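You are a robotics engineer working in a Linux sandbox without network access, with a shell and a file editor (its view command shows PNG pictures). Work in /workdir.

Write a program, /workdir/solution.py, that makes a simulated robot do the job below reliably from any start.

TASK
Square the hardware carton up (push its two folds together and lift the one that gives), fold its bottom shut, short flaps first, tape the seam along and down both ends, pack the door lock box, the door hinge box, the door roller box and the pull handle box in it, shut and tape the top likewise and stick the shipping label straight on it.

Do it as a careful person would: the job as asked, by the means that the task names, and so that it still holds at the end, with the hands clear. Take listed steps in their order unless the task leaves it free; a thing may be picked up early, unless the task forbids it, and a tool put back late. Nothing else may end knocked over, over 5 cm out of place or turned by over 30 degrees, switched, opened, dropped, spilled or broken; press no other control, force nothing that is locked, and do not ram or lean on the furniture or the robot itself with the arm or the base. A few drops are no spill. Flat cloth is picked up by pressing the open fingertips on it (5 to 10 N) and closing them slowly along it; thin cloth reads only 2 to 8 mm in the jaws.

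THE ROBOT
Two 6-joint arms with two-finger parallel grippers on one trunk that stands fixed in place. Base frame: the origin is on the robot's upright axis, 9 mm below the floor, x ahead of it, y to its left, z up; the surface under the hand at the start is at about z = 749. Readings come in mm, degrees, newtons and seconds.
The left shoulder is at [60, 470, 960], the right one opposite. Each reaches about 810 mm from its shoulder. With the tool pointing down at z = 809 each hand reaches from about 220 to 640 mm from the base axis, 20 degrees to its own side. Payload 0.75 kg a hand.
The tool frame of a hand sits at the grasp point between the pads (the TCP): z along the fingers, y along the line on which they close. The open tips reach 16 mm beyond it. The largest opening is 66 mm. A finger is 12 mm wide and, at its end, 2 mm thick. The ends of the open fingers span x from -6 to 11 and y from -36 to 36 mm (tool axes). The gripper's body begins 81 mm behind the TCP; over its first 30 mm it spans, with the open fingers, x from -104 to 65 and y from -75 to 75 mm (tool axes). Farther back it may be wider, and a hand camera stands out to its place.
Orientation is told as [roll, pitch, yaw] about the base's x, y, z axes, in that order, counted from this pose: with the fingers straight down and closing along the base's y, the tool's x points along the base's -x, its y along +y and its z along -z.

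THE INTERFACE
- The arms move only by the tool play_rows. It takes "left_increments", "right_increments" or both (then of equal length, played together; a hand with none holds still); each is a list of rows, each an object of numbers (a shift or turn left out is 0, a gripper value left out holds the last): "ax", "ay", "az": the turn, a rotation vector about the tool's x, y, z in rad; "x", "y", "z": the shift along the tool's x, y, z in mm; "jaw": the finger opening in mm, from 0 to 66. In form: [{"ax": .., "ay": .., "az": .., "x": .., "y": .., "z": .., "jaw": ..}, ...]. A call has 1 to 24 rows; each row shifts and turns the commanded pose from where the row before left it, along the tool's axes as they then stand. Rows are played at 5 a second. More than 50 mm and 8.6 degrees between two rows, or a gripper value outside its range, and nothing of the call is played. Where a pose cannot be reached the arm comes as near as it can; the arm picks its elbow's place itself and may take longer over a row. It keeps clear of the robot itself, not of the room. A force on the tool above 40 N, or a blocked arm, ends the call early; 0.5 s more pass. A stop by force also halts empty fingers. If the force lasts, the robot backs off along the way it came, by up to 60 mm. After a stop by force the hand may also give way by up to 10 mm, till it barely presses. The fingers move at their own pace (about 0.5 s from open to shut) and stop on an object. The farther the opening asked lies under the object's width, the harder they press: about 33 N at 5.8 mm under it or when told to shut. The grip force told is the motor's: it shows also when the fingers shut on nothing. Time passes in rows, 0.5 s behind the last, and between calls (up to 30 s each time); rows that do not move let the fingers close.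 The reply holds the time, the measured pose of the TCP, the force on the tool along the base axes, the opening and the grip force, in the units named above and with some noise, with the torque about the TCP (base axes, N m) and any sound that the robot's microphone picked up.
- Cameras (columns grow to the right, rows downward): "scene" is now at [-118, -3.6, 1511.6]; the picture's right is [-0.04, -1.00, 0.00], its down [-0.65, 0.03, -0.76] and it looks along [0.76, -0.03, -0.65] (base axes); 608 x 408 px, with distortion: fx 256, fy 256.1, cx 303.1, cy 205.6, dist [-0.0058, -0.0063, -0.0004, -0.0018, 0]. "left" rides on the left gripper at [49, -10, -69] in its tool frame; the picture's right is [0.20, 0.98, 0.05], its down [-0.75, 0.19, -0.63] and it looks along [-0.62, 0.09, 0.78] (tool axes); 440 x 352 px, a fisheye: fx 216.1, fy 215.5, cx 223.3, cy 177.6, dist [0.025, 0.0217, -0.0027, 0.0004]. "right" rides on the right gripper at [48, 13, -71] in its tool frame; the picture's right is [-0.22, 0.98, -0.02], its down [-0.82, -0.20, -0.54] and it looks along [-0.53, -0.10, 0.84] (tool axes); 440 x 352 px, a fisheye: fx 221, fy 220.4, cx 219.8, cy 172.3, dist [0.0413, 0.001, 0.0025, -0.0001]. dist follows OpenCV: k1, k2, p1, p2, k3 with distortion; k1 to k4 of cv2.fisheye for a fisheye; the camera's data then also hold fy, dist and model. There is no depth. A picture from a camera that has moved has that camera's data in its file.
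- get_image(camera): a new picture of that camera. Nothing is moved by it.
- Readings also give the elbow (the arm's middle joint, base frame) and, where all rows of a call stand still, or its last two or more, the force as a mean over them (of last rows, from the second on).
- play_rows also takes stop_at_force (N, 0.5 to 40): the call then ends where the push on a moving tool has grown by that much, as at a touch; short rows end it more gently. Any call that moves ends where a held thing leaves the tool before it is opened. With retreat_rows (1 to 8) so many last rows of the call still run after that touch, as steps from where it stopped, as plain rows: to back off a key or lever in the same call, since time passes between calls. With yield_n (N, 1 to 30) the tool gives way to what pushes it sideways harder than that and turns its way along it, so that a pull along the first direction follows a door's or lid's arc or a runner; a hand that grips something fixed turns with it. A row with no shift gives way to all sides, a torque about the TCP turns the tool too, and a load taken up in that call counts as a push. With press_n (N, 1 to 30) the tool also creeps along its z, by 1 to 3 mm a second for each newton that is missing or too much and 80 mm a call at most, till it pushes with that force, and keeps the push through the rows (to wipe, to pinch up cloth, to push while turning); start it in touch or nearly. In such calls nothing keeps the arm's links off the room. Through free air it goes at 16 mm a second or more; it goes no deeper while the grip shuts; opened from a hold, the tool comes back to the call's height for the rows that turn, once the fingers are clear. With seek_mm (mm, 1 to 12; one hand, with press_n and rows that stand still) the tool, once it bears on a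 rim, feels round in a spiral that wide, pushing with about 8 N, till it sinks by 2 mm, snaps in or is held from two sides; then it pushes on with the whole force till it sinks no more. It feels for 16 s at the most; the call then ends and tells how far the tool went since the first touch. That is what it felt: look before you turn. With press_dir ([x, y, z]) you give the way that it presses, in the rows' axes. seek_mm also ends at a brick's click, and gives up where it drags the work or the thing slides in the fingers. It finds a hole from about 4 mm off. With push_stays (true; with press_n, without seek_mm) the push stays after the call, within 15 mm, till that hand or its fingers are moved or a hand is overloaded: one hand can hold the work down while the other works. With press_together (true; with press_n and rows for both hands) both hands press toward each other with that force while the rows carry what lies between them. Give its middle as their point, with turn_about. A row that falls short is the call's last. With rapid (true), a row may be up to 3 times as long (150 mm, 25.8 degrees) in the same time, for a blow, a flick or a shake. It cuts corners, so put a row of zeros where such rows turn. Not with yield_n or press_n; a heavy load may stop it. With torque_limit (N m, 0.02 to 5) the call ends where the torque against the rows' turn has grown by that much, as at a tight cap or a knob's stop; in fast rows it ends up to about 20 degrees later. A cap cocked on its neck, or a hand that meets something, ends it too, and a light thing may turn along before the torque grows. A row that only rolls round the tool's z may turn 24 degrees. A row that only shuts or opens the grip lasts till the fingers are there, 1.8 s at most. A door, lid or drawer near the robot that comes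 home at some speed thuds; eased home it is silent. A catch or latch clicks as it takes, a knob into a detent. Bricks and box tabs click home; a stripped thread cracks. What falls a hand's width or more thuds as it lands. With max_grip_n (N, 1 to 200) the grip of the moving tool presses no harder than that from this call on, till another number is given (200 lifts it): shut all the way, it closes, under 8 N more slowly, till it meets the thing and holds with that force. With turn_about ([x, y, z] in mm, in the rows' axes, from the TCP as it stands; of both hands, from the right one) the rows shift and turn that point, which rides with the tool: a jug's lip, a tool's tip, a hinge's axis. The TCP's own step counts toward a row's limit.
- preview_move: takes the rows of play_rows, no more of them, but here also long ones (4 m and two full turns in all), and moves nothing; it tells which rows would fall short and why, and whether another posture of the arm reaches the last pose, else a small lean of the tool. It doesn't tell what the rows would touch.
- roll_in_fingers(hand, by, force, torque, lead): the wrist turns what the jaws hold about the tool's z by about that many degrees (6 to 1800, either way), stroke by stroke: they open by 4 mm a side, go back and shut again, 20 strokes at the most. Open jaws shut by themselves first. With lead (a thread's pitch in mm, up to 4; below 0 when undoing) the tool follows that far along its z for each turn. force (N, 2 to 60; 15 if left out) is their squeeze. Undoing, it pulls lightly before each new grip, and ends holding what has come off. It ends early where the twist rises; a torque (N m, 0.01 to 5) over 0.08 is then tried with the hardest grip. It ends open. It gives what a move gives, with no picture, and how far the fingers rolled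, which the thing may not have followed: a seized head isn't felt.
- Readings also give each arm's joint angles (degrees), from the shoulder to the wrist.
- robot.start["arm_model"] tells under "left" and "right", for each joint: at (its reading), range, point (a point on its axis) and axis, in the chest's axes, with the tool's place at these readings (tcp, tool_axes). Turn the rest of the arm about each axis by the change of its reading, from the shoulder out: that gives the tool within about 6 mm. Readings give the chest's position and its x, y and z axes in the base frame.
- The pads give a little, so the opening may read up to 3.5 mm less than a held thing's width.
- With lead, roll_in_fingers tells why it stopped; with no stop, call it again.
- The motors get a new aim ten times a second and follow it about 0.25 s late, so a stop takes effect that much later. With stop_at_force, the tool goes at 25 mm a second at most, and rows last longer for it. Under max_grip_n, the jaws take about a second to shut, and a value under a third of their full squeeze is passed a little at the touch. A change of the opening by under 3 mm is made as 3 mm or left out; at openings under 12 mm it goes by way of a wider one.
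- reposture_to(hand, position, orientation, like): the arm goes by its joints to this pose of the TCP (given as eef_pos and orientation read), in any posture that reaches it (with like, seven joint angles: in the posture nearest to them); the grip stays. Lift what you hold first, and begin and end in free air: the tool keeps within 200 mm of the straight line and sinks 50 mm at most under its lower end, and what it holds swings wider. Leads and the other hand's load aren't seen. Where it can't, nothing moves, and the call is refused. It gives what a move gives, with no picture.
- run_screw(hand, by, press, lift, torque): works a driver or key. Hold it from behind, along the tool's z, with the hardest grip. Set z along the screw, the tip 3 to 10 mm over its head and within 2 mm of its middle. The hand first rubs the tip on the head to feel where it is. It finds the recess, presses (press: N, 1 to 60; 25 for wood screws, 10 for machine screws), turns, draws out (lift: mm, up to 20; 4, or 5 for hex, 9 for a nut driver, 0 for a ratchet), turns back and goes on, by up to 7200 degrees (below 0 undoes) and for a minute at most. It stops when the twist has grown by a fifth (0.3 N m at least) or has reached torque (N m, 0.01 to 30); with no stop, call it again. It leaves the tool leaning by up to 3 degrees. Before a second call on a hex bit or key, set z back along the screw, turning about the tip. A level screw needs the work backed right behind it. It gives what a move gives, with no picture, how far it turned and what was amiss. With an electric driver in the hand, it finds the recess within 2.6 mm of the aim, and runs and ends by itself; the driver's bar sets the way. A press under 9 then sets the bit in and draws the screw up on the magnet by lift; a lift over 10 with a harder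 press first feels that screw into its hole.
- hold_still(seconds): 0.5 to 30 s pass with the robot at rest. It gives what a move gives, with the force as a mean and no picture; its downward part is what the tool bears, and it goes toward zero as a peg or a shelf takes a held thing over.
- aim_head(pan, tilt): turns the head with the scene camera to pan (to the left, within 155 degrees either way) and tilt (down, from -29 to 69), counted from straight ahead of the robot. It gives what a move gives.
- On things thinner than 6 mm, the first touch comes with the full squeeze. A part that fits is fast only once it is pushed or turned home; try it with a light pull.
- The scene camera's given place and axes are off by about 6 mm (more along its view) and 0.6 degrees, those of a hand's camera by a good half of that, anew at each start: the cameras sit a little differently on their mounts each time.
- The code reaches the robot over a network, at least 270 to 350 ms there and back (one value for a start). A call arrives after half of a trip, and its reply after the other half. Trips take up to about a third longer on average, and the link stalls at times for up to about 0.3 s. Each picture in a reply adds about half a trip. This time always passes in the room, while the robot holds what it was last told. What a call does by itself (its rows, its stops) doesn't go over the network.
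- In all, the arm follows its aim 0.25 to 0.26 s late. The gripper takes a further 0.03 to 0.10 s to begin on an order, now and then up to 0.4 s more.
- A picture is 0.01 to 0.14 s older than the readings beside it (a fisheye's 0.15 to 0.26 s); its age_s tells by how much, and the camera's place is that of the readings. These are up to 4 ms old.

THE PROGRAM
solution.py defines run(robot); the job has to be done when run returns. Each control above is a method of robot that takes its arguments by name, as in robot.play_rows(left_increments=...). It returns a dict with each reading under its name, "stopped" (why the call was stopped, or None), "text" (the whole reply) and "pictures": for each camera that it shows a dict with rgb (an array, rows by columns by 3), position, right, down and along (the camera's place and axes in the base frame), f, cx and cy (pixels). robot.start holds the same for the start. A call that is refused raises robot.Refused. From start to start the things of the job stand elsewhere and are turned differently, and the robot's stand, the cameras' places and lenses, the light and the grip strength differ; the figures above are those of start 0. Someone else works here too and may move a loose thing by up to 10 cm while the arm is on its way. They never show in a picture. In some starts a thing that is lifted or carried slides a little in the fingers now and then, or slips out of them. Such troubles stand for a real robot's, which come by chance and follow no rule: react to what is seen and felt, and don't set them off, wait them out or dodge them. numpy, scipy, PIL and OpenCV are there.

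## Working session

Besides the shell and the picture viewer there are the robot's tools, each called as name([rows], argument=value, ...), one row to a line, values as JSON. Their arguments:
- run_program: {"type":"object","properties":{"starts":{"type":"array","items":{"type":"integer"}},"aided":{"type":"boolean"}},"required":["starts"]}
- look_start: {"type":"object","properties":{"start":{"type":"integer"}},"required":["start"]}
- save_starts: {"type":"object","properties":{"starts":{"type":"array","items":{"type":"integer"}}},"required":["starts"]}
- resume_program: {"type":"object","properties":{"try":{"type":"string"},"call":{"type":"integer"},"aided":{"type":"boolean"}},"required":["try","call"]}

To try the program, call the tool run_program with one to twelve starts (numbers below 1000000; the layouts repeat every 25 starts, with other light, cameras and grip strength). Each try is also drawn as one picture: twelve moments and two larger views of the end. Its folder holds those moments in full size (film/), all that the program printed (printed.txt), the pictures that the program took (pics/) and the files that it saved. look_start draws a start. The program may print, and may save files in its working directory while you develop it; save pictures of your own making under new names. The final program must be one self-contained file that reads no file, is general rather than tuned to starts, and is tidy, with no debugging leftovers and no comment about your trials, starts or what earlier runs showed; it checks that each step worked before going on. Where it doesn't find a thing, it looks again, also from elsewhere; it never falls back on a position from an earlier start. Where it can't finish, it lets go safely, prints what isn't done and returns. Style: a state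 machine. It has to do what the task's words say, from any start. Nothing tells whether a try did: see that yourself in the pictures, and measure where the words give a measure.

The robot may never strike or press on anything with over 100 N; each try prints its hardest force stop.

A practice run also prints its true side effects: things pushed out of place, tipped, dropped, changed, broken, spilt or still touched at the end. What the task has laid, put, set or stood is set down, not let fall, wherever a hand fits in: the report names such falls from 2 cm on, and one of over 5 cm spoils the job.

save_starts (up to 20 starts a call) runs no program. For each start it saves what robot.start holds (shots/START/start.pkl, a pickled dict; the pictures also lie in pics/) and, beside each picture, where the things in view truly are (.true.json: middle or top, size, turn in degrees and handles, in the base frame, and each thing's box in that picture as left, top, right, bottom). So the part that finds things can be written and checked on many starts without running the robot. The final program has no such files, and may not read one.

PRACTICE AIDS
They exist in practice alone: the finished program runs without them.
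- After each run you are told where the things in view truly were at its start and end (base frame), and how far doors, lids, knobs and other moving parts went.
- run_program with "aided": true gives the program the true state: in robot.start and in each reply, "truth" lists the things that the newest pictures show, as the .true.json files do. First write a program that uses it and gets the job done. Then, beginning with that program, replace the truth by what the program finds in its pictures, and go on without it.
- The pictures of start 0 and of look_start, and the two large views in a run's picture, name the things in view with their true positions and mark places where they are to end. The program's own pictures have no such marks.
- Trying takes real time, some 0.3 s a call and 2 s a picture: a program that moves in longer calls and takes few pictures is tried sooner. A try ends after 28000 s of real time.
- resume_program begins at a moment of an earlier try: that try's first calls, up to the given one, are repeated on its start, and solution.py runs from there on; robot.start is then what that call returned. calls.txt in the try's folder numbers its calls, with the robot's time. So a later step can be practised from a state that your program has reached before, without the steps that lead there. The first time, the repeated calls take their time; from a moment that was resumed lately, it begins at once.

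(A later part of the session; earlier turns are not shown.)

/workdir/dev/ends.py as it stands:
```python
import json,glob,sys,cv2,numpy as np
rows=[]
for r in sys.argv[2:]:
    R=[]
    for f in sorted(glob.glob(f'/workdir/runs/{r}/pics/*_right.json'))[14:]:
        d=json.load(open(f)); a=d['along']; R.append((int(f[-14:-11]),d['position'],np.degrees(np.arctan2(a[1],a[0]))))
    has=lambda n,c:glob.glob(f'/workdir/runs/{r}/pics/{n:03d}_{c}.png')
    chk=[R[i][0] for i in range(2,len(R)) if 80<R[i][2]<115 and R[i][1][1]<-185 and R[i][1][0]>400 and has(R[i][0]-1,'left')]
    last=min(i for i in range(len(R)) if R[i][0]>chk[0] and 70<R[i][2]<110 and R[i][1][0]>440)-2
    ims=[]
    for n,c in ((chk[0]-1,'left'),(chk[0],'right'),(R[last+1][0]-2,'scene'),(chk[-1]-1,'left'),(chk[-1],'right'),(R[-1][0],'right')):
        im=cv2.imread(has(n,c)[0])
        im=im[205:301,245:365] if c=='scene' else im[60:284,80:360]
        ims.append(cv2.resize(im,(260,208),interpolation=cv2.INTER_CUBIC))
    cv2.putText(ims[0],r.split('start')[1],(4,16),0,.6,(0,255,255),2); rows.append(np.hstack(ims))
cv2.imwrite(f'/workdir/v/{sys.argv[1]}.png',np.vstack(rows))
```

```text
truly, at the start (base frame, mm): door lock box middle [633.0, 101.0, 768.0], turned -165.0 degrees; hardware carton inside top [397.0, 149.0, 828.0], turned -115.0 degrees; door hinge box middle [649.0, 233.0, 765.0], turned -65.0 degrees; door roller box middle [395.0, 355.0, 769.0], turned 97.0 degrees; pull handle box middle [326.0, 415.0, 764.0], turned 83.0 degrees; shipping label middle [549.0, -227.0, 825.0], turned -107.0 degrees; hardware carton back wall middle [373.0, -6.0, 761.0], turned to 178.0 degrees (shut 90.0, open 0.0); hardware carton back bottom flap middle [293.0, 32.0, 761.0], turned to 0.0 degrees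 (shut 90.0, open 0.0); hardware carton back top flap middle [454.0, -43.0, 761.0], turned to 0.0 degrees (shut 90.0, open 0.0); hardware carton front bottom flap middle [357.0, 168.0, 752.0], turned to 0.0 degrees (shut 90.0, open 0.0); hardware carton left wall middle [450.0, 157.0, 758.0], turned to 2.0 degrees (shut 90.0, open 0.0); hardware carton front top flap middle [517.0, 92.0, 752.0], turned to 0.0 degrees (shut 90.0, open 0.0); hardware carton left bottom flap middle [373.0, 193.0, 758.0], turned to 0.0 degrees (shut 90.0, open 0.0); hardware carton left top flap middle [527.0, 121.0, 758.0], turned to 0.0 degrees (shut 90.0, open 0.0); label feeder middle [574.0, -235.0, 787.0], turned -107.0 degrees
truly, at the end (base frame, mm): hardware carton middle [359.0, -73.0, 802.0], turned 150.0 degrees; shipping label middle [382.0, -36.0, 855.0], turned -120.0 degrees; red tape gun middle [482.0, -424.0, 779.0], turned -27.0 degrees; label feeder middle [574.0, -235.0, 787.0], turned -107.0 degrees; hardware carton front top flap middle [378.0, -40.0, 853.0], turned to 90.3 degrees (shut 90.0, open 0.0); hardware carton back wall middle [432.0, 63.0, 802.0], turned to 92.1 degrees (shut 90.0, open 0.0); hardware carton right top flap middle [337.0, 30.0, 849.0], turned to 89.9 degrees (shut 90.0, open 0.0); hardware carton left top flap middle [454.0, -41.0, 849.0], turned to 89.9 degrees (shut 90.0, open 0.0); hardware carton right wall middle [303.0, 49.0, 802.0], turned to 87.9 degrees (shut 90.0, open 0.0); hardware carton back top flap middle [413.0, 30.0, 853.0], turned to 90.2 degrees (shut 90.0, open 0.0)
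truly, parts that move: hardware carton back wall turns from 90 (shut) to 0 (open) degrees: 178 at the start, 45 to 178 on the way, 92.1 at the end; hardware carton back bottom flap turns from 90 (shut) to 0 (open) degrees: 0 at the start, -0.8 to 90.3 on the way, 90.2 at the end; hardware carton back top flap turns from 90 (shut) to 0 (open) degrees: 0 at the start, -50.3 to 90.3 on the way, 90.2 at the end; hardware carton front bottom flap turns from 90 (shut) to 0 (open) degrees: 0 at the start, -1.3 to 90.3 on the way, 90.2 at the end; hardware carton left wall turns from 90 (shut) to 0 (open) degrees: 2 at the start, 2 to 135 on the way, 87.9 at the end; hardware carton front top flap turns from 90 (shut) to 0 (open) degrees: 0 at the start, -52.3 to 90.3 on the way, 90.3 at the end; hardware carton left bottom flap turns from 90 (shut) to 0 (open) degrees: 0 at the start, 0 to 107.6 on the way, 89.7 at the end; hardware carton left top flap turns from 90 (shut) to 0 (open) degrees: 0 at the start, 0 to 143.3 on the way, 89.9 at the end
Setback in pack: the door lock box is not between the fingers
The label is 0.7 degrees off the seam's line.
The job is done.

start 506: the program ran to its end; ended at 1052 s after 443 calls; force stops 0; side effects: none; picture: runs/142_start506/film.png
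truly, at the start (base frame, mm): hardware carton middle [407.0, -51.0, 751.0], turned -89.0 degrees; door lock box middle [377.0, 148.0, 768.0], turned -174.0 degrees; hardware carton inside top [363.0, -52.0, 828.0], turned -89.0 degrees; door hinge box middle [493.0, 143.0, 765.0], turned 78.0 degrees; door roller box middle [375.0, 259.0, 769.0], turned -44.0 degrees; pull handle box middle [602.0, 203.0, 764.0], turned -48.0 degrees; shipping label middle [609.0, -394.0, 824.0], turned -93.0 degrees; hardware carton left wall middle [407.0, -21.0, 757.0], turned to 2.0 degrees (shut 90.0, open 0.0); hardware carton left bottom flap middle [322.0, -22.0, 757.0], turned to 0.0 degrees (shut 90.0, open 0.0); hardware carton back bottom flap middle [321.0, -202.0, 760.0], turned to 0.0 degrees (shut 90.0, open 0.0); hardware carton left top flap middle [492.0, -20.0, 757.0], turned to 0.0 degrees (shut 90.0, open 0.0); hardware carton front bottom flap middle [318.0, -52.0, 751.0], turned to 0.0 degrees (shut 90.0, open 0.0); hardware carton back wall middle [410.0, -201.0, 760.0], turned to 178.0 degrees (shut 90.0, open 0.0); hardware carton front top flap middle [496.0, -50.0, 751.0], turned to 0.0 degrees (shut 90.0, open 0.0); hardware carton back top flap middle [498.0, -200.0, 760.0], turned to 0.0 degrees (shut 90.0, open 0.0)
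truly, at the end (base frame, mm): hardware carton middle [343.0, -64.0, 802.0], turned 146.0 degrees; shipping label middle [366.0, -23.0, 854.0], turned -123.0 degrees; red tape gun middle [416.0, -575.0, 778.0], turned 33.0 degrees; label feeder middle [635.0, -395.0, 787.0], turned -93.0 degrees; hardware carton right top flap middle [327.0, 41.0, 848.0], turned to 89.9 degrees (shut 90.0, open 0.0); hardware carton back wall middle [423.0, 67.0, 802.0], turned to 92.4 degrees (shut 90.0, open 0.0); hardware carton right wall middle [294.0, 61.0, 802.0], turned to 87.6 degrees (shut 90.0, open 0.0); hardware carton front top flap middle [364.0, -32.0, 852.0], turned to 90.3 degrees (shut 90.0, open 0.0); hardware carton back top flap middle [402.0, 36.0, 852.0], turned to 90.2 degrees (shut 90.0, open 0.0); hardware carton left top flap middle [439.0, -38.0, 848.0], turned to 90.0 degrees (shut 90.0, open 0.0); wedge board middle [417.0, 805.0, 757.0], turned -93.0 degrees; hardware carton left wall middle [472.0, -57.0, 802.0], turned to 87.6 degrees (shut 90.0, open 0.0)
truly, parts that move: hardware carton left wall turns from 90 (shut) to 0 (open) degrees: 2 at the start, 2 to 135 on the way, 87.6 at the end; hardware carton left bottom flap turns from 90 (shut) to 0 (open) degrees: 0 at the start, 0 to 106.4 on the way, 89.7 at the end; hardware carton back bottom flap turns from 90 (shut) to 0 (open) degrees: 0 at the start, -1.2 to 90.3 on the way, 90.2 at the end; hardware carton left top flap turns from 90 (shut) to 0 (open) degrees: 0 at the start, 0 to 147 on the way, 90 at the end; hardware carton front bottom flap turns from 90 (shut) to 0 (open) degrees: 0 at the start, 0 to 90.3 on the way, 90.2 at the end; hardware carton back wall turns from 90 (shut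) to 0 (open) degrees: 178 at the start, 45 to 178 on the way, 92.4 at the end; hardware carton front top flap turns from 90 (shut) to 0 (open) degrees: 0 at the start, -55 to 90.3 on the way, 90.3 at the end; hardware carton back top flap turns from 90 (shut) to 0 (open) degrees: 0 at the start, -49 to 90.3 on the way, 90.2 at the end
The label is 0.7 degrees off the seam's line.
The job is done.

start 507: the program ran to its end; ended at 1052 s after 428 calls; force stops 0; side effects: none; picture: runs/142_start507/film.png
truly, at the start (base frame, mm): hardware carton middle [399.0, 17.0, 751.0], turned -87.0 degrees; door lock box middle [693.0, 240.0, 769.0], turned 177.0 degrees; hardware carton inside top [354.0, 15.0, 828.0], turned -87.0 degrees; door hinge box middle [576.0, 241.0, 765.0], turned 81.0 degrees; door roller box middle [345.0, 280.0, 770.0], turned -104.0 degrees; pull handle box middle [482.0, 303.0, 764.0], turned 116.0 degrees; shipping label middle [639.0, -331.0, 825.0], turned -88.0 degrees; hardware carton back bottom flap middle [317.0, -136.0, 760.0], turned to 0.0 degrees (shut 90.0, open 0.0); hardware carton back wall middle [406.0, -132.0, 760.0], turned to 178.0 degrees (shut 90.0, open 0.0); hardware carton front bottom flap middle [310.0, 13.0, 751.0], turned to 0.0 degrees (shut 90.0, open 0.0); hardware carton left bottom flap middle [312.0, 44.0, 758.0], turned to 0.0 degrees (shut 90.0, open 0.0); hardware carton left wall middle [397.0, 48.0, 758.0], turned to 2.0 degrees (shut 90.0, open 0.0); hardware carton back top flap middle [494.0, -128.0, 760.0], turned to 0.0 degrees (shut 90.0, open 0.0); hardware carton front top flap middle [487.0, 22.0, 751.0], turned to 0.0 degrees (shut 90.0, open 0.0); hardware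 carton left top flap middle [482.0, 52.0, 758.0], turned to 0.0 degrees (shut 90.0, open 0.0)
truly, at the end (base frame, mm): hardware carton middle [319.0, -77.0, 802.0], turned 147.0 degrees; shipping label middle [337.0, -42.0, 855.0], turned -122.0 degrees; red tape gun middle [598.0, -495.0, 779.0], turned 11.0 degrees; label feeder middle [666.0, -330.0, 787.0], turned -88.0 degrees; hardware carton front top flap middle [339.0, -45.0, 853.0], turned to 90.2 degrees (shut 90.0, open 0.0); hardware carton left top flap middle [416.0, -50.0, 849.0], turned to 89.9 degrees (shut 90.0, open 0.0); hardware carton left wall middle [449.0, -71.0, 802.0], turned to 88.6 degrees (shut 90.0, open 0.0); hardware carton back wall middle [400.0, 53.0, 802.0], turned to 91.4 degrees (shut 90.0, open 0.0); hardware carton right top flap middle [302.0, 26.0, 849.0], turned to 89.9 degrees (shut 90.0, open 0.0); hardware carton back top flap middle [379.0, 21.0, 853.0], turned to 90.2 degrees (shut 90.0, open 0.0); hardware carton right wall middle [270.0, 46.0, 802.0], turned to 88.6 degrees (shut 90.0, open 0.0)
truly, parts that move: hardware carton back bottom flap turns from 90 (shut) to 0 (open) degrees: 0 at the start, -1.4 to 90.3 on the way, 90 at the end; hardware carton back wall turns from 90 (shut) to 0 (open) degrees: 178 at the start, 48 to 178 on the way, 91.4 at the end; hardware carton front bottom flap turns from 90 (shut) to 0 (open) degrees: 0 at the start, -0.6 to 90.3 on the way, 90 at the end; hardware carton left bottom flap turns from 90 (shut) to 0 (open) degrees: 0 at the start, 0 to 103.9 on the way, 89.7 at the end; hardware carton left wall turns from 90 (shut) to 0 (open) degrees: 2 at the start, 2 to 132 on the way, 88.6 at the end; hardware carton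 back top flap turns from 90 (shut) to 0 (open) degrees: 0 at the start, -47.2 to 90.3 on the way, 90.2 at the end; hardware carton front top flap turns from 90 (shut) to 0 (open) degrees: 0 at the start, -51.7 to 90.3 on the way, 90.2 at the end; hardware carton left top flap turns from 90 (shut) to 0 (open) degrees: 0 at the start, 0 to 141 on the way, 89.9 at the end
The label is 0.2 degrees off the seam's line.
The job is done.

start 510: the program ran to its end; ended at 1075 s after 452 calls; force stops 0; side effects: none; picture: runs/142_start510/film.png
truly, at the start (base frame, mm): door lock box middle [397.0, 265.0, 748.0], turned 88.0 degrees; hardware carton inside top [384.0, 48.0, 810.0], turned -118.0 degrees; door hinge box middle [592.0, 95.0, 746.0], turned 115.0 degrees; door roller box middle [508.0, 221.0, 749.0], turned 148.0 degrees; pull handle box middle [255.0, 223.0, 745.0], turned -40.0 degrees; shipping label middle [454.0, -318.0, 807.0], turned -61.0 degrees; hardware carton back bottom flap middle [276.0, -65.0, 742.0], turned to 0.0 degrees (shut 90.0, open 0.0); hardware carton back wall middle [354.0, -106.0, 742.0], turned to 178.0 degrees (shut 90.0, open 0.0); hardware carton left bottom flap middle [362.0, 93.0, 740.0], turned to 0.0 degrees (shut 90.0, open 0.0); hardware carton front bottom flap middle [345.0, 68.0, 733.0], turned to 0.0 degrees (shut 90.0, open 0.0); hardware carton back top flap middle [433.0, -147.0, 742.0], turned to 0.0 degrees (shut 90.0, open 0.0); hardware carton left wall middle [437.0, 54.0, 740.0], turned to 2.0 degrees (shut 90.0, open 0.0); hardware carton front top flap middle [502.0, -14.0, 733.0], turned to 0.0 degrees (shut 90.0, open 0.0); hardware carton left top flap middle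 [513.0, 15.0, 740.0], turned to 0.0 degrees (shut 90.0, open 0.0); label feeder middle [477.0, -305.0, 769.0], turned -61.0 degrees
truly, at the end (base frame, mm): hardware carton middle [358.0, -30.0, 784.0], turned 147.0 degrees; hardware carton inside top [401.0, 34.0, 739.0], turned 147.0 degrees; shipping label middle [386.0, 9.0, 836.0], turned -123.0 degrees; red tape gun middle [374.0, -514.0, 761.0], turned -42.0 degrees; label feeder middle [478.0, -305.0, 769.0], turned -61.0 degrees; hardware carton right top flap middle [342.0, 73.0, 831.0], turned to 90.0 degrees (shut 90.0, open 0.0); hardware carton right wall middle [310.0, 94.0, 784.0], turned to 89.0 degrees (shut 90.0, open 0.0); hardware carton back top flap middle [420.0, 68.0, 834.0], turned to 90.2 degrees (shut 90.0, open 0.0); hardware carton back wall middle [441.0, 100.0, 784.0], turned to 91.0 degrees (shut 90.0, open 0.0)
truly, parts that move: hardware carton back bottom flap turns from 90 (shut) to 0 (open) degrees: 0 at the start, -0.5 to 90.3 on the way, 90 at the end; hardware carton back wall turns from 90 (shut) to 0 (open) degrees: 178 at the start, 45 to 178 on the way, 91 at the end; hardware carton left bottom flap turns from 90 (shut) to 0 (open) degrees: 0 at the start, 0 to 105.9 on the way, 89.7 at the end; hardware carton front bottom flap turns from 90 (shut) to 0 (open) degrees: 0 at the start, 0 to 90.3 on the way, 90 at the end; hardware carton back top flap turns from 90 (shut) to 0 (open) degrees: 0 at the start, -49.7 to 90.3 on the way, 90.2 at the end; hardware carton left wall turns from 90 (shut) to 0 (open) degrees: 2 at the start, 2 to 135 on the way, 89 at the end; hardware carton front top flap turns from 90 (shut) to 0 (open) degrees: 0 at the start, -52.7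 to 90.3 on the way, 90.3 at the end; hardware carton left top flap turns from 90 (shut) to 0 (open) degrees: 0 at the start, 0 to 146.3 on the way, 90 at the end
The label is 0.3 degrees off the seam's line.
The job is done.

start 511: the program ran to its end; ended at 1057 s after 431 calls; force stops 0; side effects: none; picture: runs/142_start511/film.png
truly, at the start (base frame, mm): hardware carton middle [365.0, 53.0, 746.0], turned -58.0 degrees; door lock box middle [466.0, 315.0, 761.0], turned 66.0 degrees; hardware carton inside top [327.0, 29.0, 822.0], turned -58.0 degrees; door hinge box middle [262.0, 170.0, 758.0], turned -8.0 degrees; door roller box middle [558.0, 298.0, 762.0], turned 58.0 degrees; pull handle box middle [559.0, 150.0, 757.0], turned 18.0 degrees; shipping label middle [590.0, -266.0, 819.0], turned -65.0 degrees; hardware carton back bottom flap middle [369.0, -122.0, 755.0], turned to 0.0 degrees (shut 90.0, open 0.0); hardware carton back wall middle [445.0, -75.0, 755.0], turned to 178.0 degrees (shut 90.0, open 0.0); hardware carton front bottom flap middle [290.0, 6.0, 746.0], turned to 0.0 degrees (shut 90.0, open 0.0); hardware carton left bottom flap middle [277.0, 33.0, 752.0], turned to 0.0 degrees (shut 90.0, open 0.0); hardware carton left wall middle [349.0, 78.0, 752.0], turned to 2.0 degrees (shut 90.0, open 0.0); hardware carton back top flap middle [520.0, -28.0, 755.0], turned to 0.0 degrees (shut 90.0, open 0.0); hardware carton left top flap middle [421.0, 123.0, 752.0], turned to 0.0 degrees (shut 90.0, open 0.0); hardware carton front top flap middle [441.0, 100.0, 746.0], turned to 0.0 degrees (shut 90.0, open 0.0); label feeder middle [613.0, -255.0, 781.0], turned -65.0 degrees
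truly, at the end (base frame, mm): hardware carton middle [359.0, -67.0, 796.0], turned 152.0 degrees; hardware carton inside top [395.0, 0.0, 752.0], turned 152.0 degrees; shipping label middle [379.0, -27.0, 849.0], turned -117.0 degrees; red tape gun middle [442.0, -481.0, 773.0], turned -54.0 degrees; label feeder middle [614.0, -254.0, 781.0], turned -65.0 degrees; hardware carton back wall middle [428.0, 70.0, 796.0], turned to 91.4 degrees (shut 90.0, open 0.0); hardware carton right top flap middle [333.0, 34.0, 843.0], turned to 89.9 degrees (shut 90.0, open 0.0); hardware carton front top flap middle [377.0, -34.0, 847.0], turned to 90.2 degrees (shut 90.0, open 0.0); hardware carton back top flap middle [410.0, 36.0, 847.0], turned to 90.2 degrees (shut 90.0, open 0.0); hardware carton right wall middle [299.0, 51.0, 796.0], turned to 88.6 degrees (shut 90.0, open 0.0)
truly, parts that move: hardware carton back bottom flap turns from 90 (shut) to 0 (open) degrees: 0 at the start, -1.5 to 90.2 on the way, 90 at the end; hardware carton back wall turns from 90 (shut) to 0 (open) degrees: 178 at the start, 45.8 to 178 on the way, 91.4 at the end; hardware carton front bottom flap turns from 90 (shut) to 0 (open) degrees: 0 at the start, 0 to 90.3 on the way, 90.1 at the end; hardware carton left bottom flap turns from 90 (shut) to 0 (open) degrees: 0 at the start, 0 to 100.1 on the way, 89.7 at the end; hardware carton left wall turns from 90 (shut) to 0 (open) degrees: 2 at the start, 2 to 134.2 on the way, 88.6 at the end; hardware carton back top flap turns from 90 (shut) to 0 (open) degrees: 0 at the start, -49.9 to 90.3 on the way, 90.2 at the end; hardware carton left top flap turns from 90 (shut) to 0 (open) degrees: 0 at the start, 0 to 141.5 on the way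, 89.9 at the end; hardware carton front top flap turns from 90 (shut) to 0 (open) degrees: 0 at the start, -53.1 to 90.3 on the way, 90.2 at the end
The label is 1.2 degrees off the seam's line.
The job is done.

start 512: the program ran to its end; ended at 1244 s after 544 calls; force stops 0; side effects: none; picture: runs/142_start512/film.png
truly, at the start (base frame, mm): door lock box middle [512.0, 333.0, 752.0], turned 121.0 degrees; hardware carton inside top [447.0, 76.0, 814.0], turned -176.0 degrees; door hinge box middle [468.0, 240.0, 750.0], turned -30.0 degrees; door roller box middle [250.0, 337.0, 753.0], turned -87.0 degrees; pull handle box middle [359.0, 246.0, 749.0], turned 104.0 degrees; shipping label middle [497.0, -287.0, 811.0], turned -68.0 degrees; hardware carton back wall middle [301.0, 21.0, 746.0], turned to 178.0 degrees (shut 90.0, open 0.0); hardware carton back top flap middle [307.0, -67.0, 746.0], turned to 0.0 degrees (shut 90.0, open 0.0); hardware carton back bottom flap middle [295.0, 110.0, 746.0], turned to 0.0 degrees (shut 90.0, open 0.0); hardware carton front top flap middle [456.0, -57.0, 737.0], turned to 0.0 degrees (shut 90.0, open 0.0); hardware carton front bottom flap middle [444.0, 120.0, 737.0], turned to 0.0 degrees (shut 90.0, open 0.0); hardware carton left bottom flap middle [474.0, 119.0, 744.0], turned to 0.0 degrees (shut 90.0, open 0.0); hardware carton left wall middle [480.0, 34.0, 744.0], turned to 2.0 degrees (shut 90.0, open 0.0); hardware carton left top flap middle [486.0, -51.0, 744.0], turned to 0.0 degrees (shut 90.0, open 0.0); label feeder middle [521.0, -277.0, 773.0], turned -68.0 degrees
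truly, at the end (base frame, mm): hardware carton middle [333.0, -32.0, 788.0], turned 148.0 degrees; hardware carton inside top [374.0, 33.0, 743.0], turned 148.0 degrees; shipping label middle [351.0, 6.0, 840.0], turned -122.0 degrees; red tape gun middle [458.0, -484.0, 764.0], turned -24.0 degrees; label feeder middle [521.0, -277.0, 773.0], turned -68.0 degrees; hardware carton right top flap middle [314.0, 71.0, 835.0], turned to 89.9 degrees (shut 90.0, open 0.0); hardware carton back wall middle [411.0, 100.0, 788.0], turned to 91.5 degrees (shut 90.0, open 0.0); hardware carton back top flap middle [391.0, 67.0, 838.0], turned to 90.2 degrees (shut 90.0, open 0.0); hardware carton right wall middle [282.0, 91.0, 788.0], turned to 88.5 degrees (shut 90.0, open 0.0)
truly, parts that move: hardware carton back wall turns from 90 (shut) to 0 (open) degrees: 178 at the start, 45 to 178 on the way, 91.5 at the end; hardware carton back top flap turns from 90 (shut) to 0 (open) degrees: 0 at the start, -49.9 to 90.3 on the way, 90.2 at the end; hardware carton back bottom flap turns from 90 (shut) to 0 (open) degrees: 0 at the start, -1.2 to 90.3 on the way, 90 at the end; hardware carton front top flap turns from 90 (shut) to 0 (open) degrees: 0 at the start, -52.3 to 90.3 on the way, 90.3 at the end; hardware carton front bottom flap turns from 90 (shut) to 0 (open) degrees: 0 at the start, -2.1 to 90.3 on the way, 90 at the end; hardware carton left bottom flap turns from 90 (shut) to 0 (open) degrees: 0 at the start, 0 to 100.1 on the way, 89.7 at the end; hardware carton left wall turns from 90 (shut) to 0 (open) degrees: 2 at the start, 2 to 135 on the way, 88.5 at the end; hardware carton left top flap turns from 90 (shut) to 0 (open) degrees: 0 at the start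, 0 to 145.7 on the way, 90 at the end
Setback in pack: the door hinge box is not between the fingers
Setback in take_gun: stopped in row 15 (right hand): the held thing left the tool; the commanded pose is now the measured one
The label is 0.4 degrees off the seam's line.
The job is done.

start 513: the program ran to its end; ended at 1090 s after 464 calls; force stops 0; side effects: none; picture: runs/142_start513/film.png
truly, at the start (base frame, mm): door lock box middle [640.0, 269.0, 767.0], turned -22.0 degrees; hardware carton inside top [412.0, 33.0, 828.0], turned -99.0 degrees; door hinge box middle [646.0, 86.0, 764.0], turned -88.0 degrees; door roller box middle [470.0, 232.0, 768.0], turned -98.0 degrees; pull handle box middle [317.0, 213.0, 763.0], turned 124.0 degrees; shipping label middle [586.0, -340.0, 824.0], turned -86.0 degrees; hardware carton back bottom flap middle [345.0, -108.0, 760.0], turned to 0.0 degrees (shut 90.0, open 0.0); hardware carton back wall middle [432.0, -122.0, 760.0], turned to 178.0 degrees (shut 90.0, open 0.0); hardware carton front bottom flap middle [369.0, 40.0, 751.0], turned to 0.0 degrees (shut 90.0, open 0.0); hardware carton left bottom flap middle [378.0, 69.0, 758.0], turned to 0.0 degrees (shut 90.0, open 0.0); hardware carton back top flap middle [520.0, -137.0, 760.0], turned to 0.0 degrees (shut 90.0, open 0.0); hardware carton left wall middle [461.0, 55.0, 758.0], turned to 2.0 degrees (shut 90.0, open 0.0); hardware carton front top flap middle [544.0, 11.0, 751.0], turned to 0.0 degrees (shut 90.0, open 0.0); hardware carton left top flap middle [545.0, 41.0, 758.0], turned to 0.0 degrees (shut 90.0, open 0.0); label feeder middle [612.0, -338.0, 787.0], turned -86.0 degrees
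truly, at the end (base frame, mm): hardware carton middle [332.0, -66.0, 802.0], turned 146.0 degrees; shipping label middle [351.0, -29.0, 854.0], turned -124.0 degrees; red tape gun middle [502.0, -493.0, 778.0], turned -51.0 degrees; label feeder middle [612.0, -338.0, 787.0], turned -86.0 degrees; hardware carton right top flap middle [316.0, 39.0, 848.0], turned to 90.0 degrees (shut 90.0, open 0.0); hardware carton back wall middle [413.0, 65.0, 802.0], turned to 92.5 degrees (shut 90.0, open 0.0); hardware carton right wall middle [284.0, 60.0, 802.0], turned to 87.5 degrees (shut 90.0, open 0.0); hardware carton front top flap middle [353.0, -34.0, 852.0], turned to 90.3 degrees (shut 90.0, open 0.0); hardware carton back top flap middle [391.0, 34.0, 852.0], turned to 90.2 degrees (shut 90.0, open 0.0); hardware carton left top flap middle [428.0, -40.0, 848.0], turned to 90.0 degrees (shut 90.0, open 0.0); hardware carton left wall middle [461.0, -60.0, 802.0], turned to 87.5 degrees (shut 90.0, open 0.0)
truly, parts that move: hardware carton back bottom flap turns from 90 (shut) to 0 (open) degrees: 0 at the start, -1.5 to 90.3 on the way, 90.2 at the end; hardware carton back wall turns from 90 (shut) to 0 (open) degrees: 178 at the start, 45 to 178 on the way, 92.5 at the end; hardware carton front bottom flap turns from 90 (shut) to 0 (open) degrees: 0 at the start, -0.2 to 90.3 on the way, 90.2 at the end; hardware carton left bottom flap turns from 90 (shut) to 0 (open) degrees: 0 at the start, 0 to 106.1 on the way, 89.7 at the end; hardware carton back top flap turns from 90 (shut) to 0 (open) degrees: 0 at the start, -50.4 to 90.3 on the way, 90.2 at the end; hardware carton left wall turns from 90 (shut) to 0 (open) degrees: 2 at the start, 2 to 135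 on the way, 87.5 at the end; hardware carton front top flap turns from 90 (shut) to 0 (open) degrees: 0 at the start, -54.1 to 90.3 on the way, 90.3 at the end; hardware carton left top flap turns from 90 (shut) to 0 (open) degrees: 0 at the start, 0 to 145.4 on the way, 90 at the end
The label is 0.8 degrees off the seam's line.
The job is done.

start 514: the program ran to its end; ended at 1081 s after 450 calls; force stops 0; side effects: none; picture: runs/142_start514/film.png
truly, at the start (base frame, mm): hardware carton middle [389.0, 129.0, 747.0], turned -86.0 degrees; door lock box middle [673.0, 380.0, 765.0], turned -101.0 degrees; hardware carton inside top [345.0, 126.0, 824.0], turned -86.0 degrees; door hinge box middle [380.0, 326.0, 762.0], turned 84.0 degrees; door roller box middle [310.0, 403.0, 766.0], turned -126.0 degrees; pull handle box middle [612.0, 161.0, 761.0], turned -146.0 degrees; shipping label middle [582.0, -216.0, 821.0], turned -84.0 degrees; hardware carton back bottom flap middle [312.0, -27.0, 757.0], turned to 0.0 degrees (shut 90.0, open 0.0); hardware carton back wall middle [400.0, -20.0, 757.0], turned to 178.0 degrees (shut 90.0, open 0.0); hardware carton back top flap middle [489.0, -14.0, 757.0], turned to 0.0 degrees (shut 90.0, open 0.0); hardware carton front bottom flap middle [301.0, 123.0, 747.0], turned to 0.0 degrees (shut 90.0, open 0.0); hardware carton left bottom flap middle [302.0, 153.0, 754.0], turned to 0.0 degrees (shut 90.0, open 0.0); hardware carton left wall middle [387.0, 159.0, 754.0], turned to 2.0 degrees (shut 90.0, open 0.0); hardware carton front top flap middle [478.0, 136.0, 747.0], turned to 0.0 degrees (shut 90.0, open 0.0); hardware carton left top flap middle [472.0, 165.0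, 754.0], turned to 0.0 degrees (shut 90.0, open 0.0); label feeder middle [608.0, -213.0, 783.0], turned -84.0 degrees
truly, at the end (base frame, mm): hardware carton middle [330.0, -76.0, 798.0], turned 152.0 degrees; hardware carton inside top [365.0, -8.0, 753.0], turned 152.0 degrees; shipping label middle [347.0, -35.0, 851.0], turned -117.0 degrees; red tape gun middle [442.0, -421.0, 775.0], turned -16.0 degrees; label feeder middle [609.0, -213.0, 783.0], turned -84.0 degrees; hardware carton front top flap middle [347.0, -42.0, 849.0], turned to 90.3 degrees (shut 90.0, open 0.0); hardware carton back wall middle [396.0, 63.0, 798.0], turned to 92.5 degrees (shut 90.0, open 0.0); hardware carton left top flap middle [423.0, -39.0, 845.0], turned to 90.0 degrees (shut 90.0, open 0.0); hardware carton back top flap middle [378.0, 30.0, 849.0], turned to 90.2 degrees (shut 90.0, open 0.0); hardware carton right top flap middle [302.0, 27.0, 845.0], turned to 89.9 degrees (shut 90.0, open 0.0); hardware carton left wall middle [457.0, -56.0, 798.0], turned to 87.5 degrees (shut 90.0, open 0.0)
truly, parts that move: hardware carton back bottom flap turns from 90 (shut) to 0 (open) degrees: 0 at the start, -0.8 to 90.3 on the way, 90 at the end; hardware carton back wall turns from 90 (shut) to 0 (open) degrees: 178 at the start, 45 to 178 on the way, 92.5 at the end; hardware carton back top flap turns from 90 (shut) to 0 (open) degrees: 0 at the start, -49.8 to 90.3 on the way, 90.2 at the end; hardware carton front bottom flap turns from 90 (shut) to 0 (open) degrees: 0 at the start, 0 to 90.3 on the way, 90.2 at the end; hardware carton left bottom flap turns from 90 (shut) to 0 (open) degrees: 0 at the start, 0 to 103.9 on the way, 89.7 at the end; hardware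 carton left wall turns from 90 (shut) to 0 (open) degrees: 2 at the start, 2 to 135 on the way, 87.5 at the end; hardware carton front top flap turns from 90 (shut) to 0 (open) degrees: 0 at the start, -50.2 to 90.3 on the way, 90.3 at the end; hardware carton left top flap turns from 90 (shut) to 0 (open) degrees: 0 at the start, 0 to 146.7 on the way, 90 at the end
Setback in pack: the door roller box is not between the fingers
The label is 0.2 degrees off the seam's line.
The job is done.

start 516: the program ran to its end; ended at 1314 s after 530 calls; force stops 0; side effects: none; picture: runs/142_start516/film.png
truly, at the start (base frame, mm): hardware carton middle [384.0, 85.0, 737.0], turned -112.0 degrees; door lock box middle [504.0, 335.0, 754.0], turned 42.0 degrees; hardware carton inside top [343.0, 102.0, 813.0], turned -112.0 degrees; door hinge box middle [644.0, 256.0, 751.0], turned -153.0 degrees; door roller box middle [352.0, 406.0, 755.0], turned -172.0 degrees; pull handle box middle [337.0, 298.0, 750.0], turned -109.0 degrees; shipping label middle [459.0, -271.0, 810.0], turned -87.0 degrees; hardware carton back wall middle [328.0, -54.0, 746.0], turned to 178.0 degrees (shut 90.0, open 0.0); hardware carton back top flap middle [410.0, -87.0, 746.0], turned to 0.0 degrees (shut 90.0, open 0.0); hardware carton back bottom flap middle [246.0, -20.0, 746.0], turned to 0.0 degrees (shut 90.0, open 0.0); hardware carton left wall middle [396.0, 113.0, 743.0], turned to 2.0 degrees (shut 90.0, open 0.0); hardware carton front top flap middle [467.0, 52.0, 737.0], turned to 0.0 degrees (shut 90.0, open 0.0); hardware carton left top flap middle [474.0, 81.0, 743.0], turned to 0.0 degrees (shut 90.0, open 0.0); hardware carton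 front bottom flap middle [302.0, 119.0, 737.0], turned to 0.0 degrees (shut 90.0, open 0.0); hardware carton left bottom flap middle [317.0, 145.0, 743.0], turned to 0.0 degrees (shut 90.0, open 0.0); label feeder middle [485.0, -270.0, 772.0], turned -87.0 degrees
truly, at the end (base frame, mm): hardware carton middle [353.0, -36.0, 787.0], turned 148.0 degrees; hardware carton inside top [394.0, 29.0, 743.0], turned 148.0 degrees; shipping label middle [377.0, 4.0, 840.0], turned -121.0 degrees; red tape gun middle [385.0, -430.0, 764.0], turned 14.0 degrees; label feeder middle [485.0, -270.0, 772.0], turned -87.0 degrees; hardware carton right top flap middle [334.0, 68.0, 834.0], turned to 89.9 degrees (shut 90.0, open 0.0); hardware carton right wall middle [301.0, 88.0, 787.0], turned to 87.6 degrees (shut 90.0, open 0.0); hardware carton back wall middle [429.0, 97.0, 787.0], turned to 92.4 degrees (shut 90.0, open 0.0); hardware carton back top flap middle [409.0, 65.0, 838.0], turned to 90.2 degrees (shut 90.0, open 0.0)
truly, parts that move: hardware carton back wall turns from 90 (shut) to 0 (open) degrees: 178 at the start, 45 to 178 on the way, 92.4 at the end; hardware carton back top flap turns from 90 (shut) to 0 (open) degrees: 0 at the start, -50.8 to 90.3 on the way, 90.2 at the end; hardware carton back bottom flap turns from 90 (shut) to 0 (open) degrees: 0 at the start, -0.2 to 90.3 on the way, 90.1 at the end; hardware carton left wall turns from 90 (shut) to 0 (open) degrees: 2 at the start, 2 to 135 on the way, 87.6 at the end; hardware carton front top flap turns from 90 (shut) to 0 (open) degrees: 0 at the start, -51.5 to 90.3 on the way, 90.3 at the end; hardware carton left top flap turns from 90 (shut) to 0 (open) degrees: 0 at the start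, 0 to 145.1 on the way, 90 at the end; hardware carton front bottom flap turns from 90 (shut) to 0 (open) degrees: 0 at the start, -1.4 to 90.3 on the way, 90 at the end; hardware carton left bottom flap turns from 90 (shut) to 0 (open) degrees: 0 at the start, -0.1 to 103.4 on the way, 89.7 at the end
The label is 1.1 degrees off the seam's line.
The job is done.
```

```bash
cd /workdir && sed -i -e "s/im=im\[205:301,245:365\] if c=='scene' else im\[60:284,80:360\]/im=im[205:325,228:378] if c=='scene' else im[183::-1,360:130:-1]/" -e "s/R\[i\]\[1\]\[0\]>400 and/R[i][1][0]>400 and R[i][1][2]>920 and/" dev/ends.py && rm v/a.png v/b.png && python3 dev/ends.py a 142_start{501,502,504,505,506,507} && python3 dev/ends.py b 142_start{510,511,512,513,514,516} && ls -la v/a.png v/b.png; cmp solution.py runs/142_start516/solution.py && echo same; grep -n -i "truth\|pickle\|open(\|debug\|todo\|trial[s ]\|start [0-9]\|runs\b" solution.py; awk 'length>130' solution.py | wc -l
```

```text
-rw-r--r-- 1 agent agent 2710236 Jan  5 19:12 v/a.png
-rw-r--r-- 1 agent agent 2829096 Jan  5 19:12 v/b.png
same
636:                for trial in (2 * change - before,) if direction is None else (change + direction, change - direction):
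0
```

View /workdir/v/a.png

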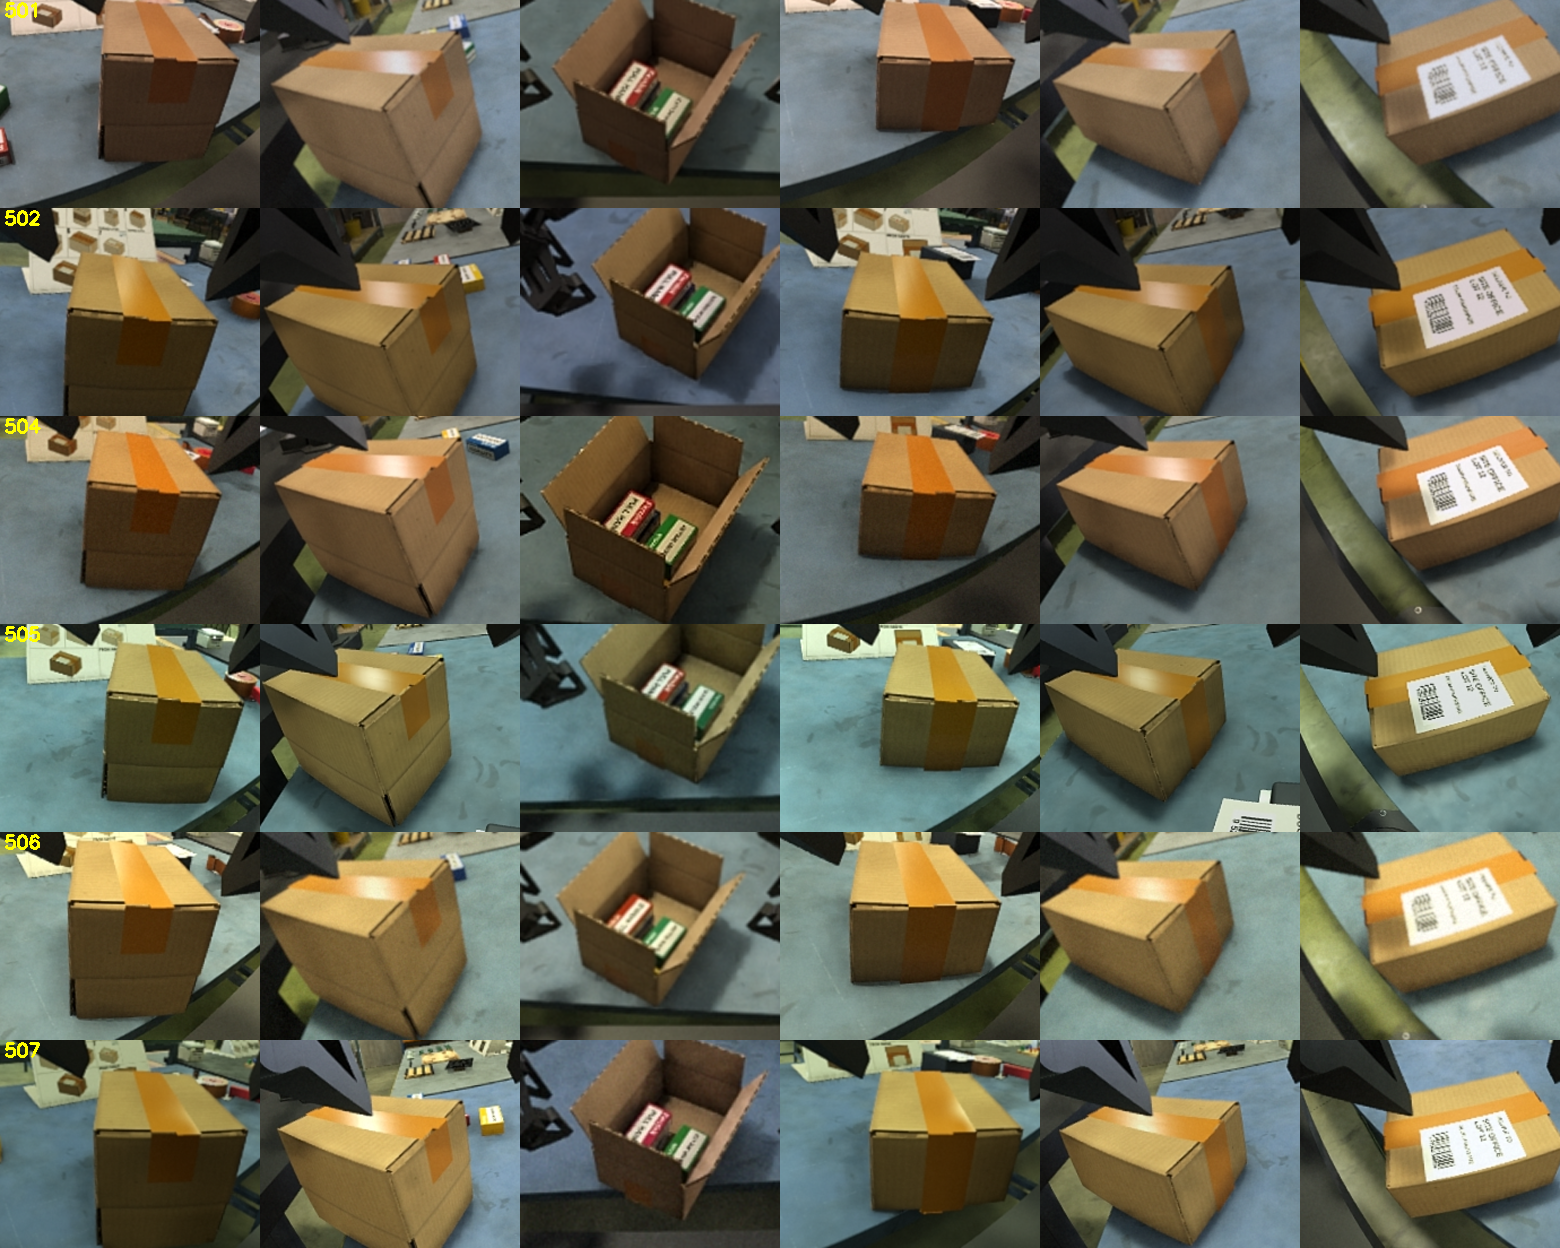

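View /workdir/v/b.png

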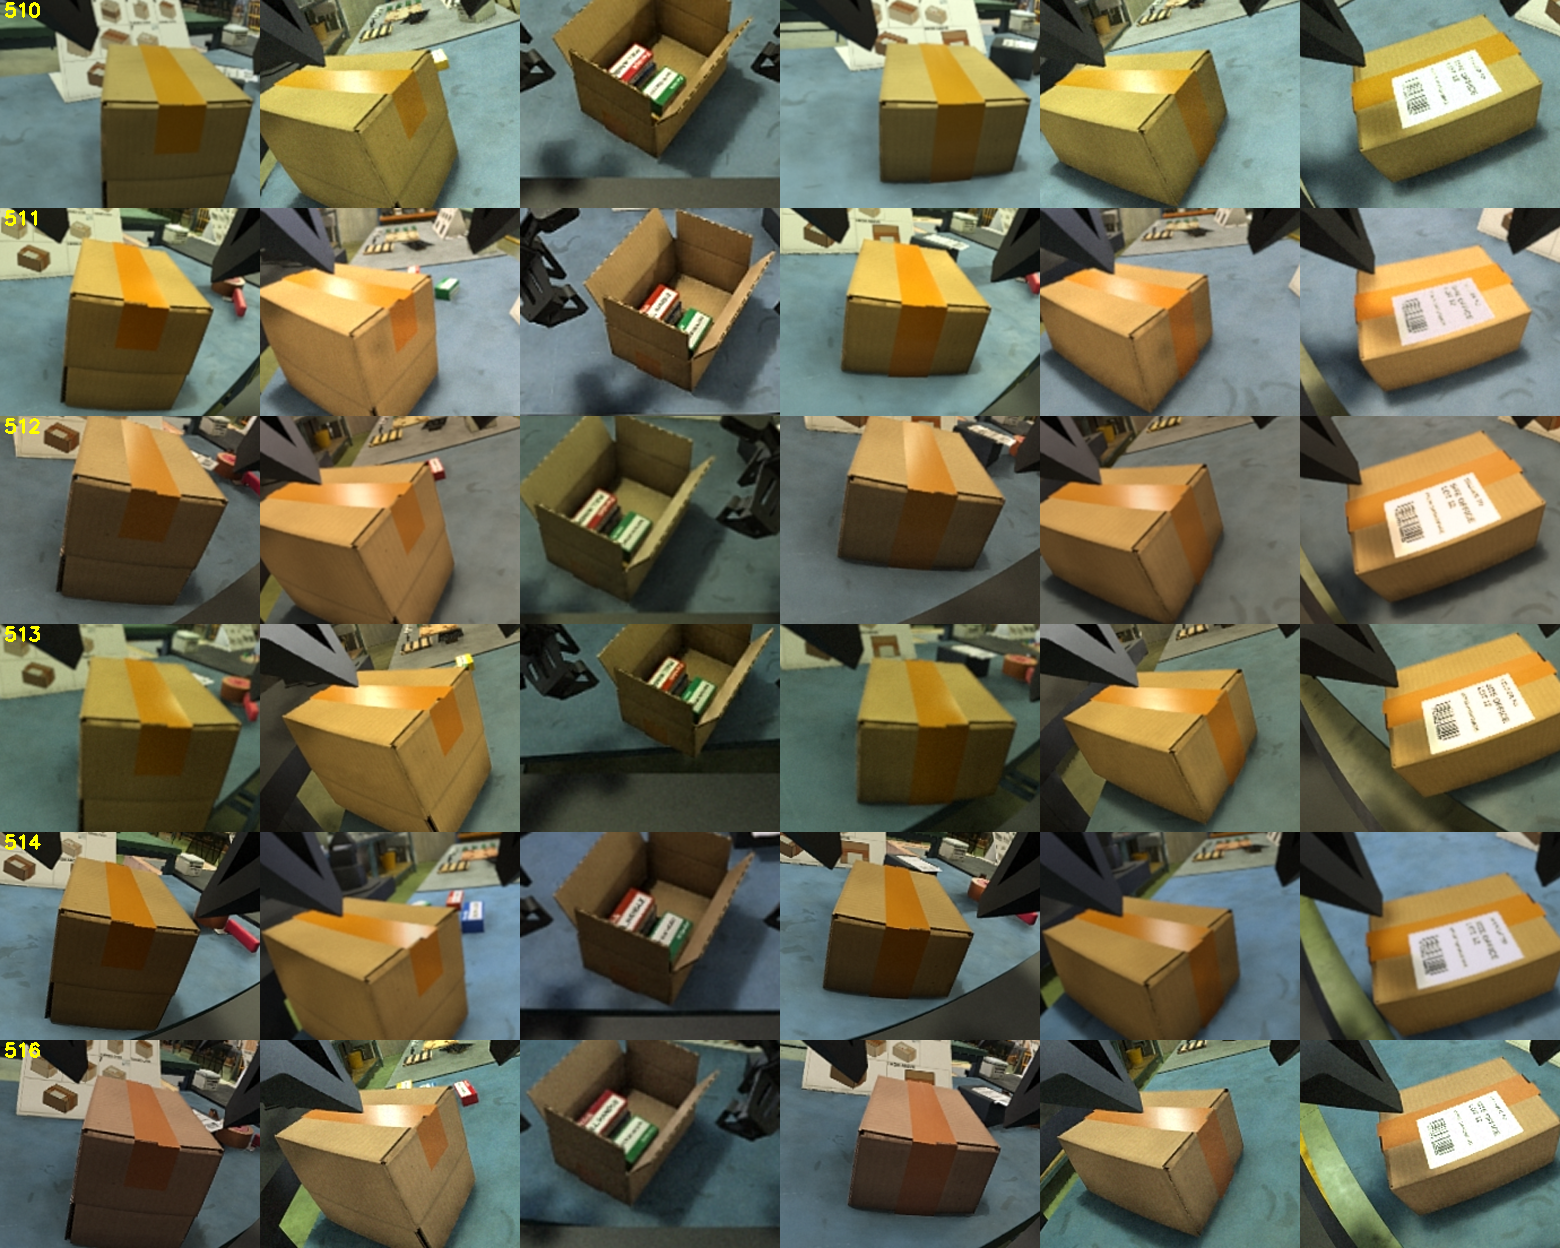

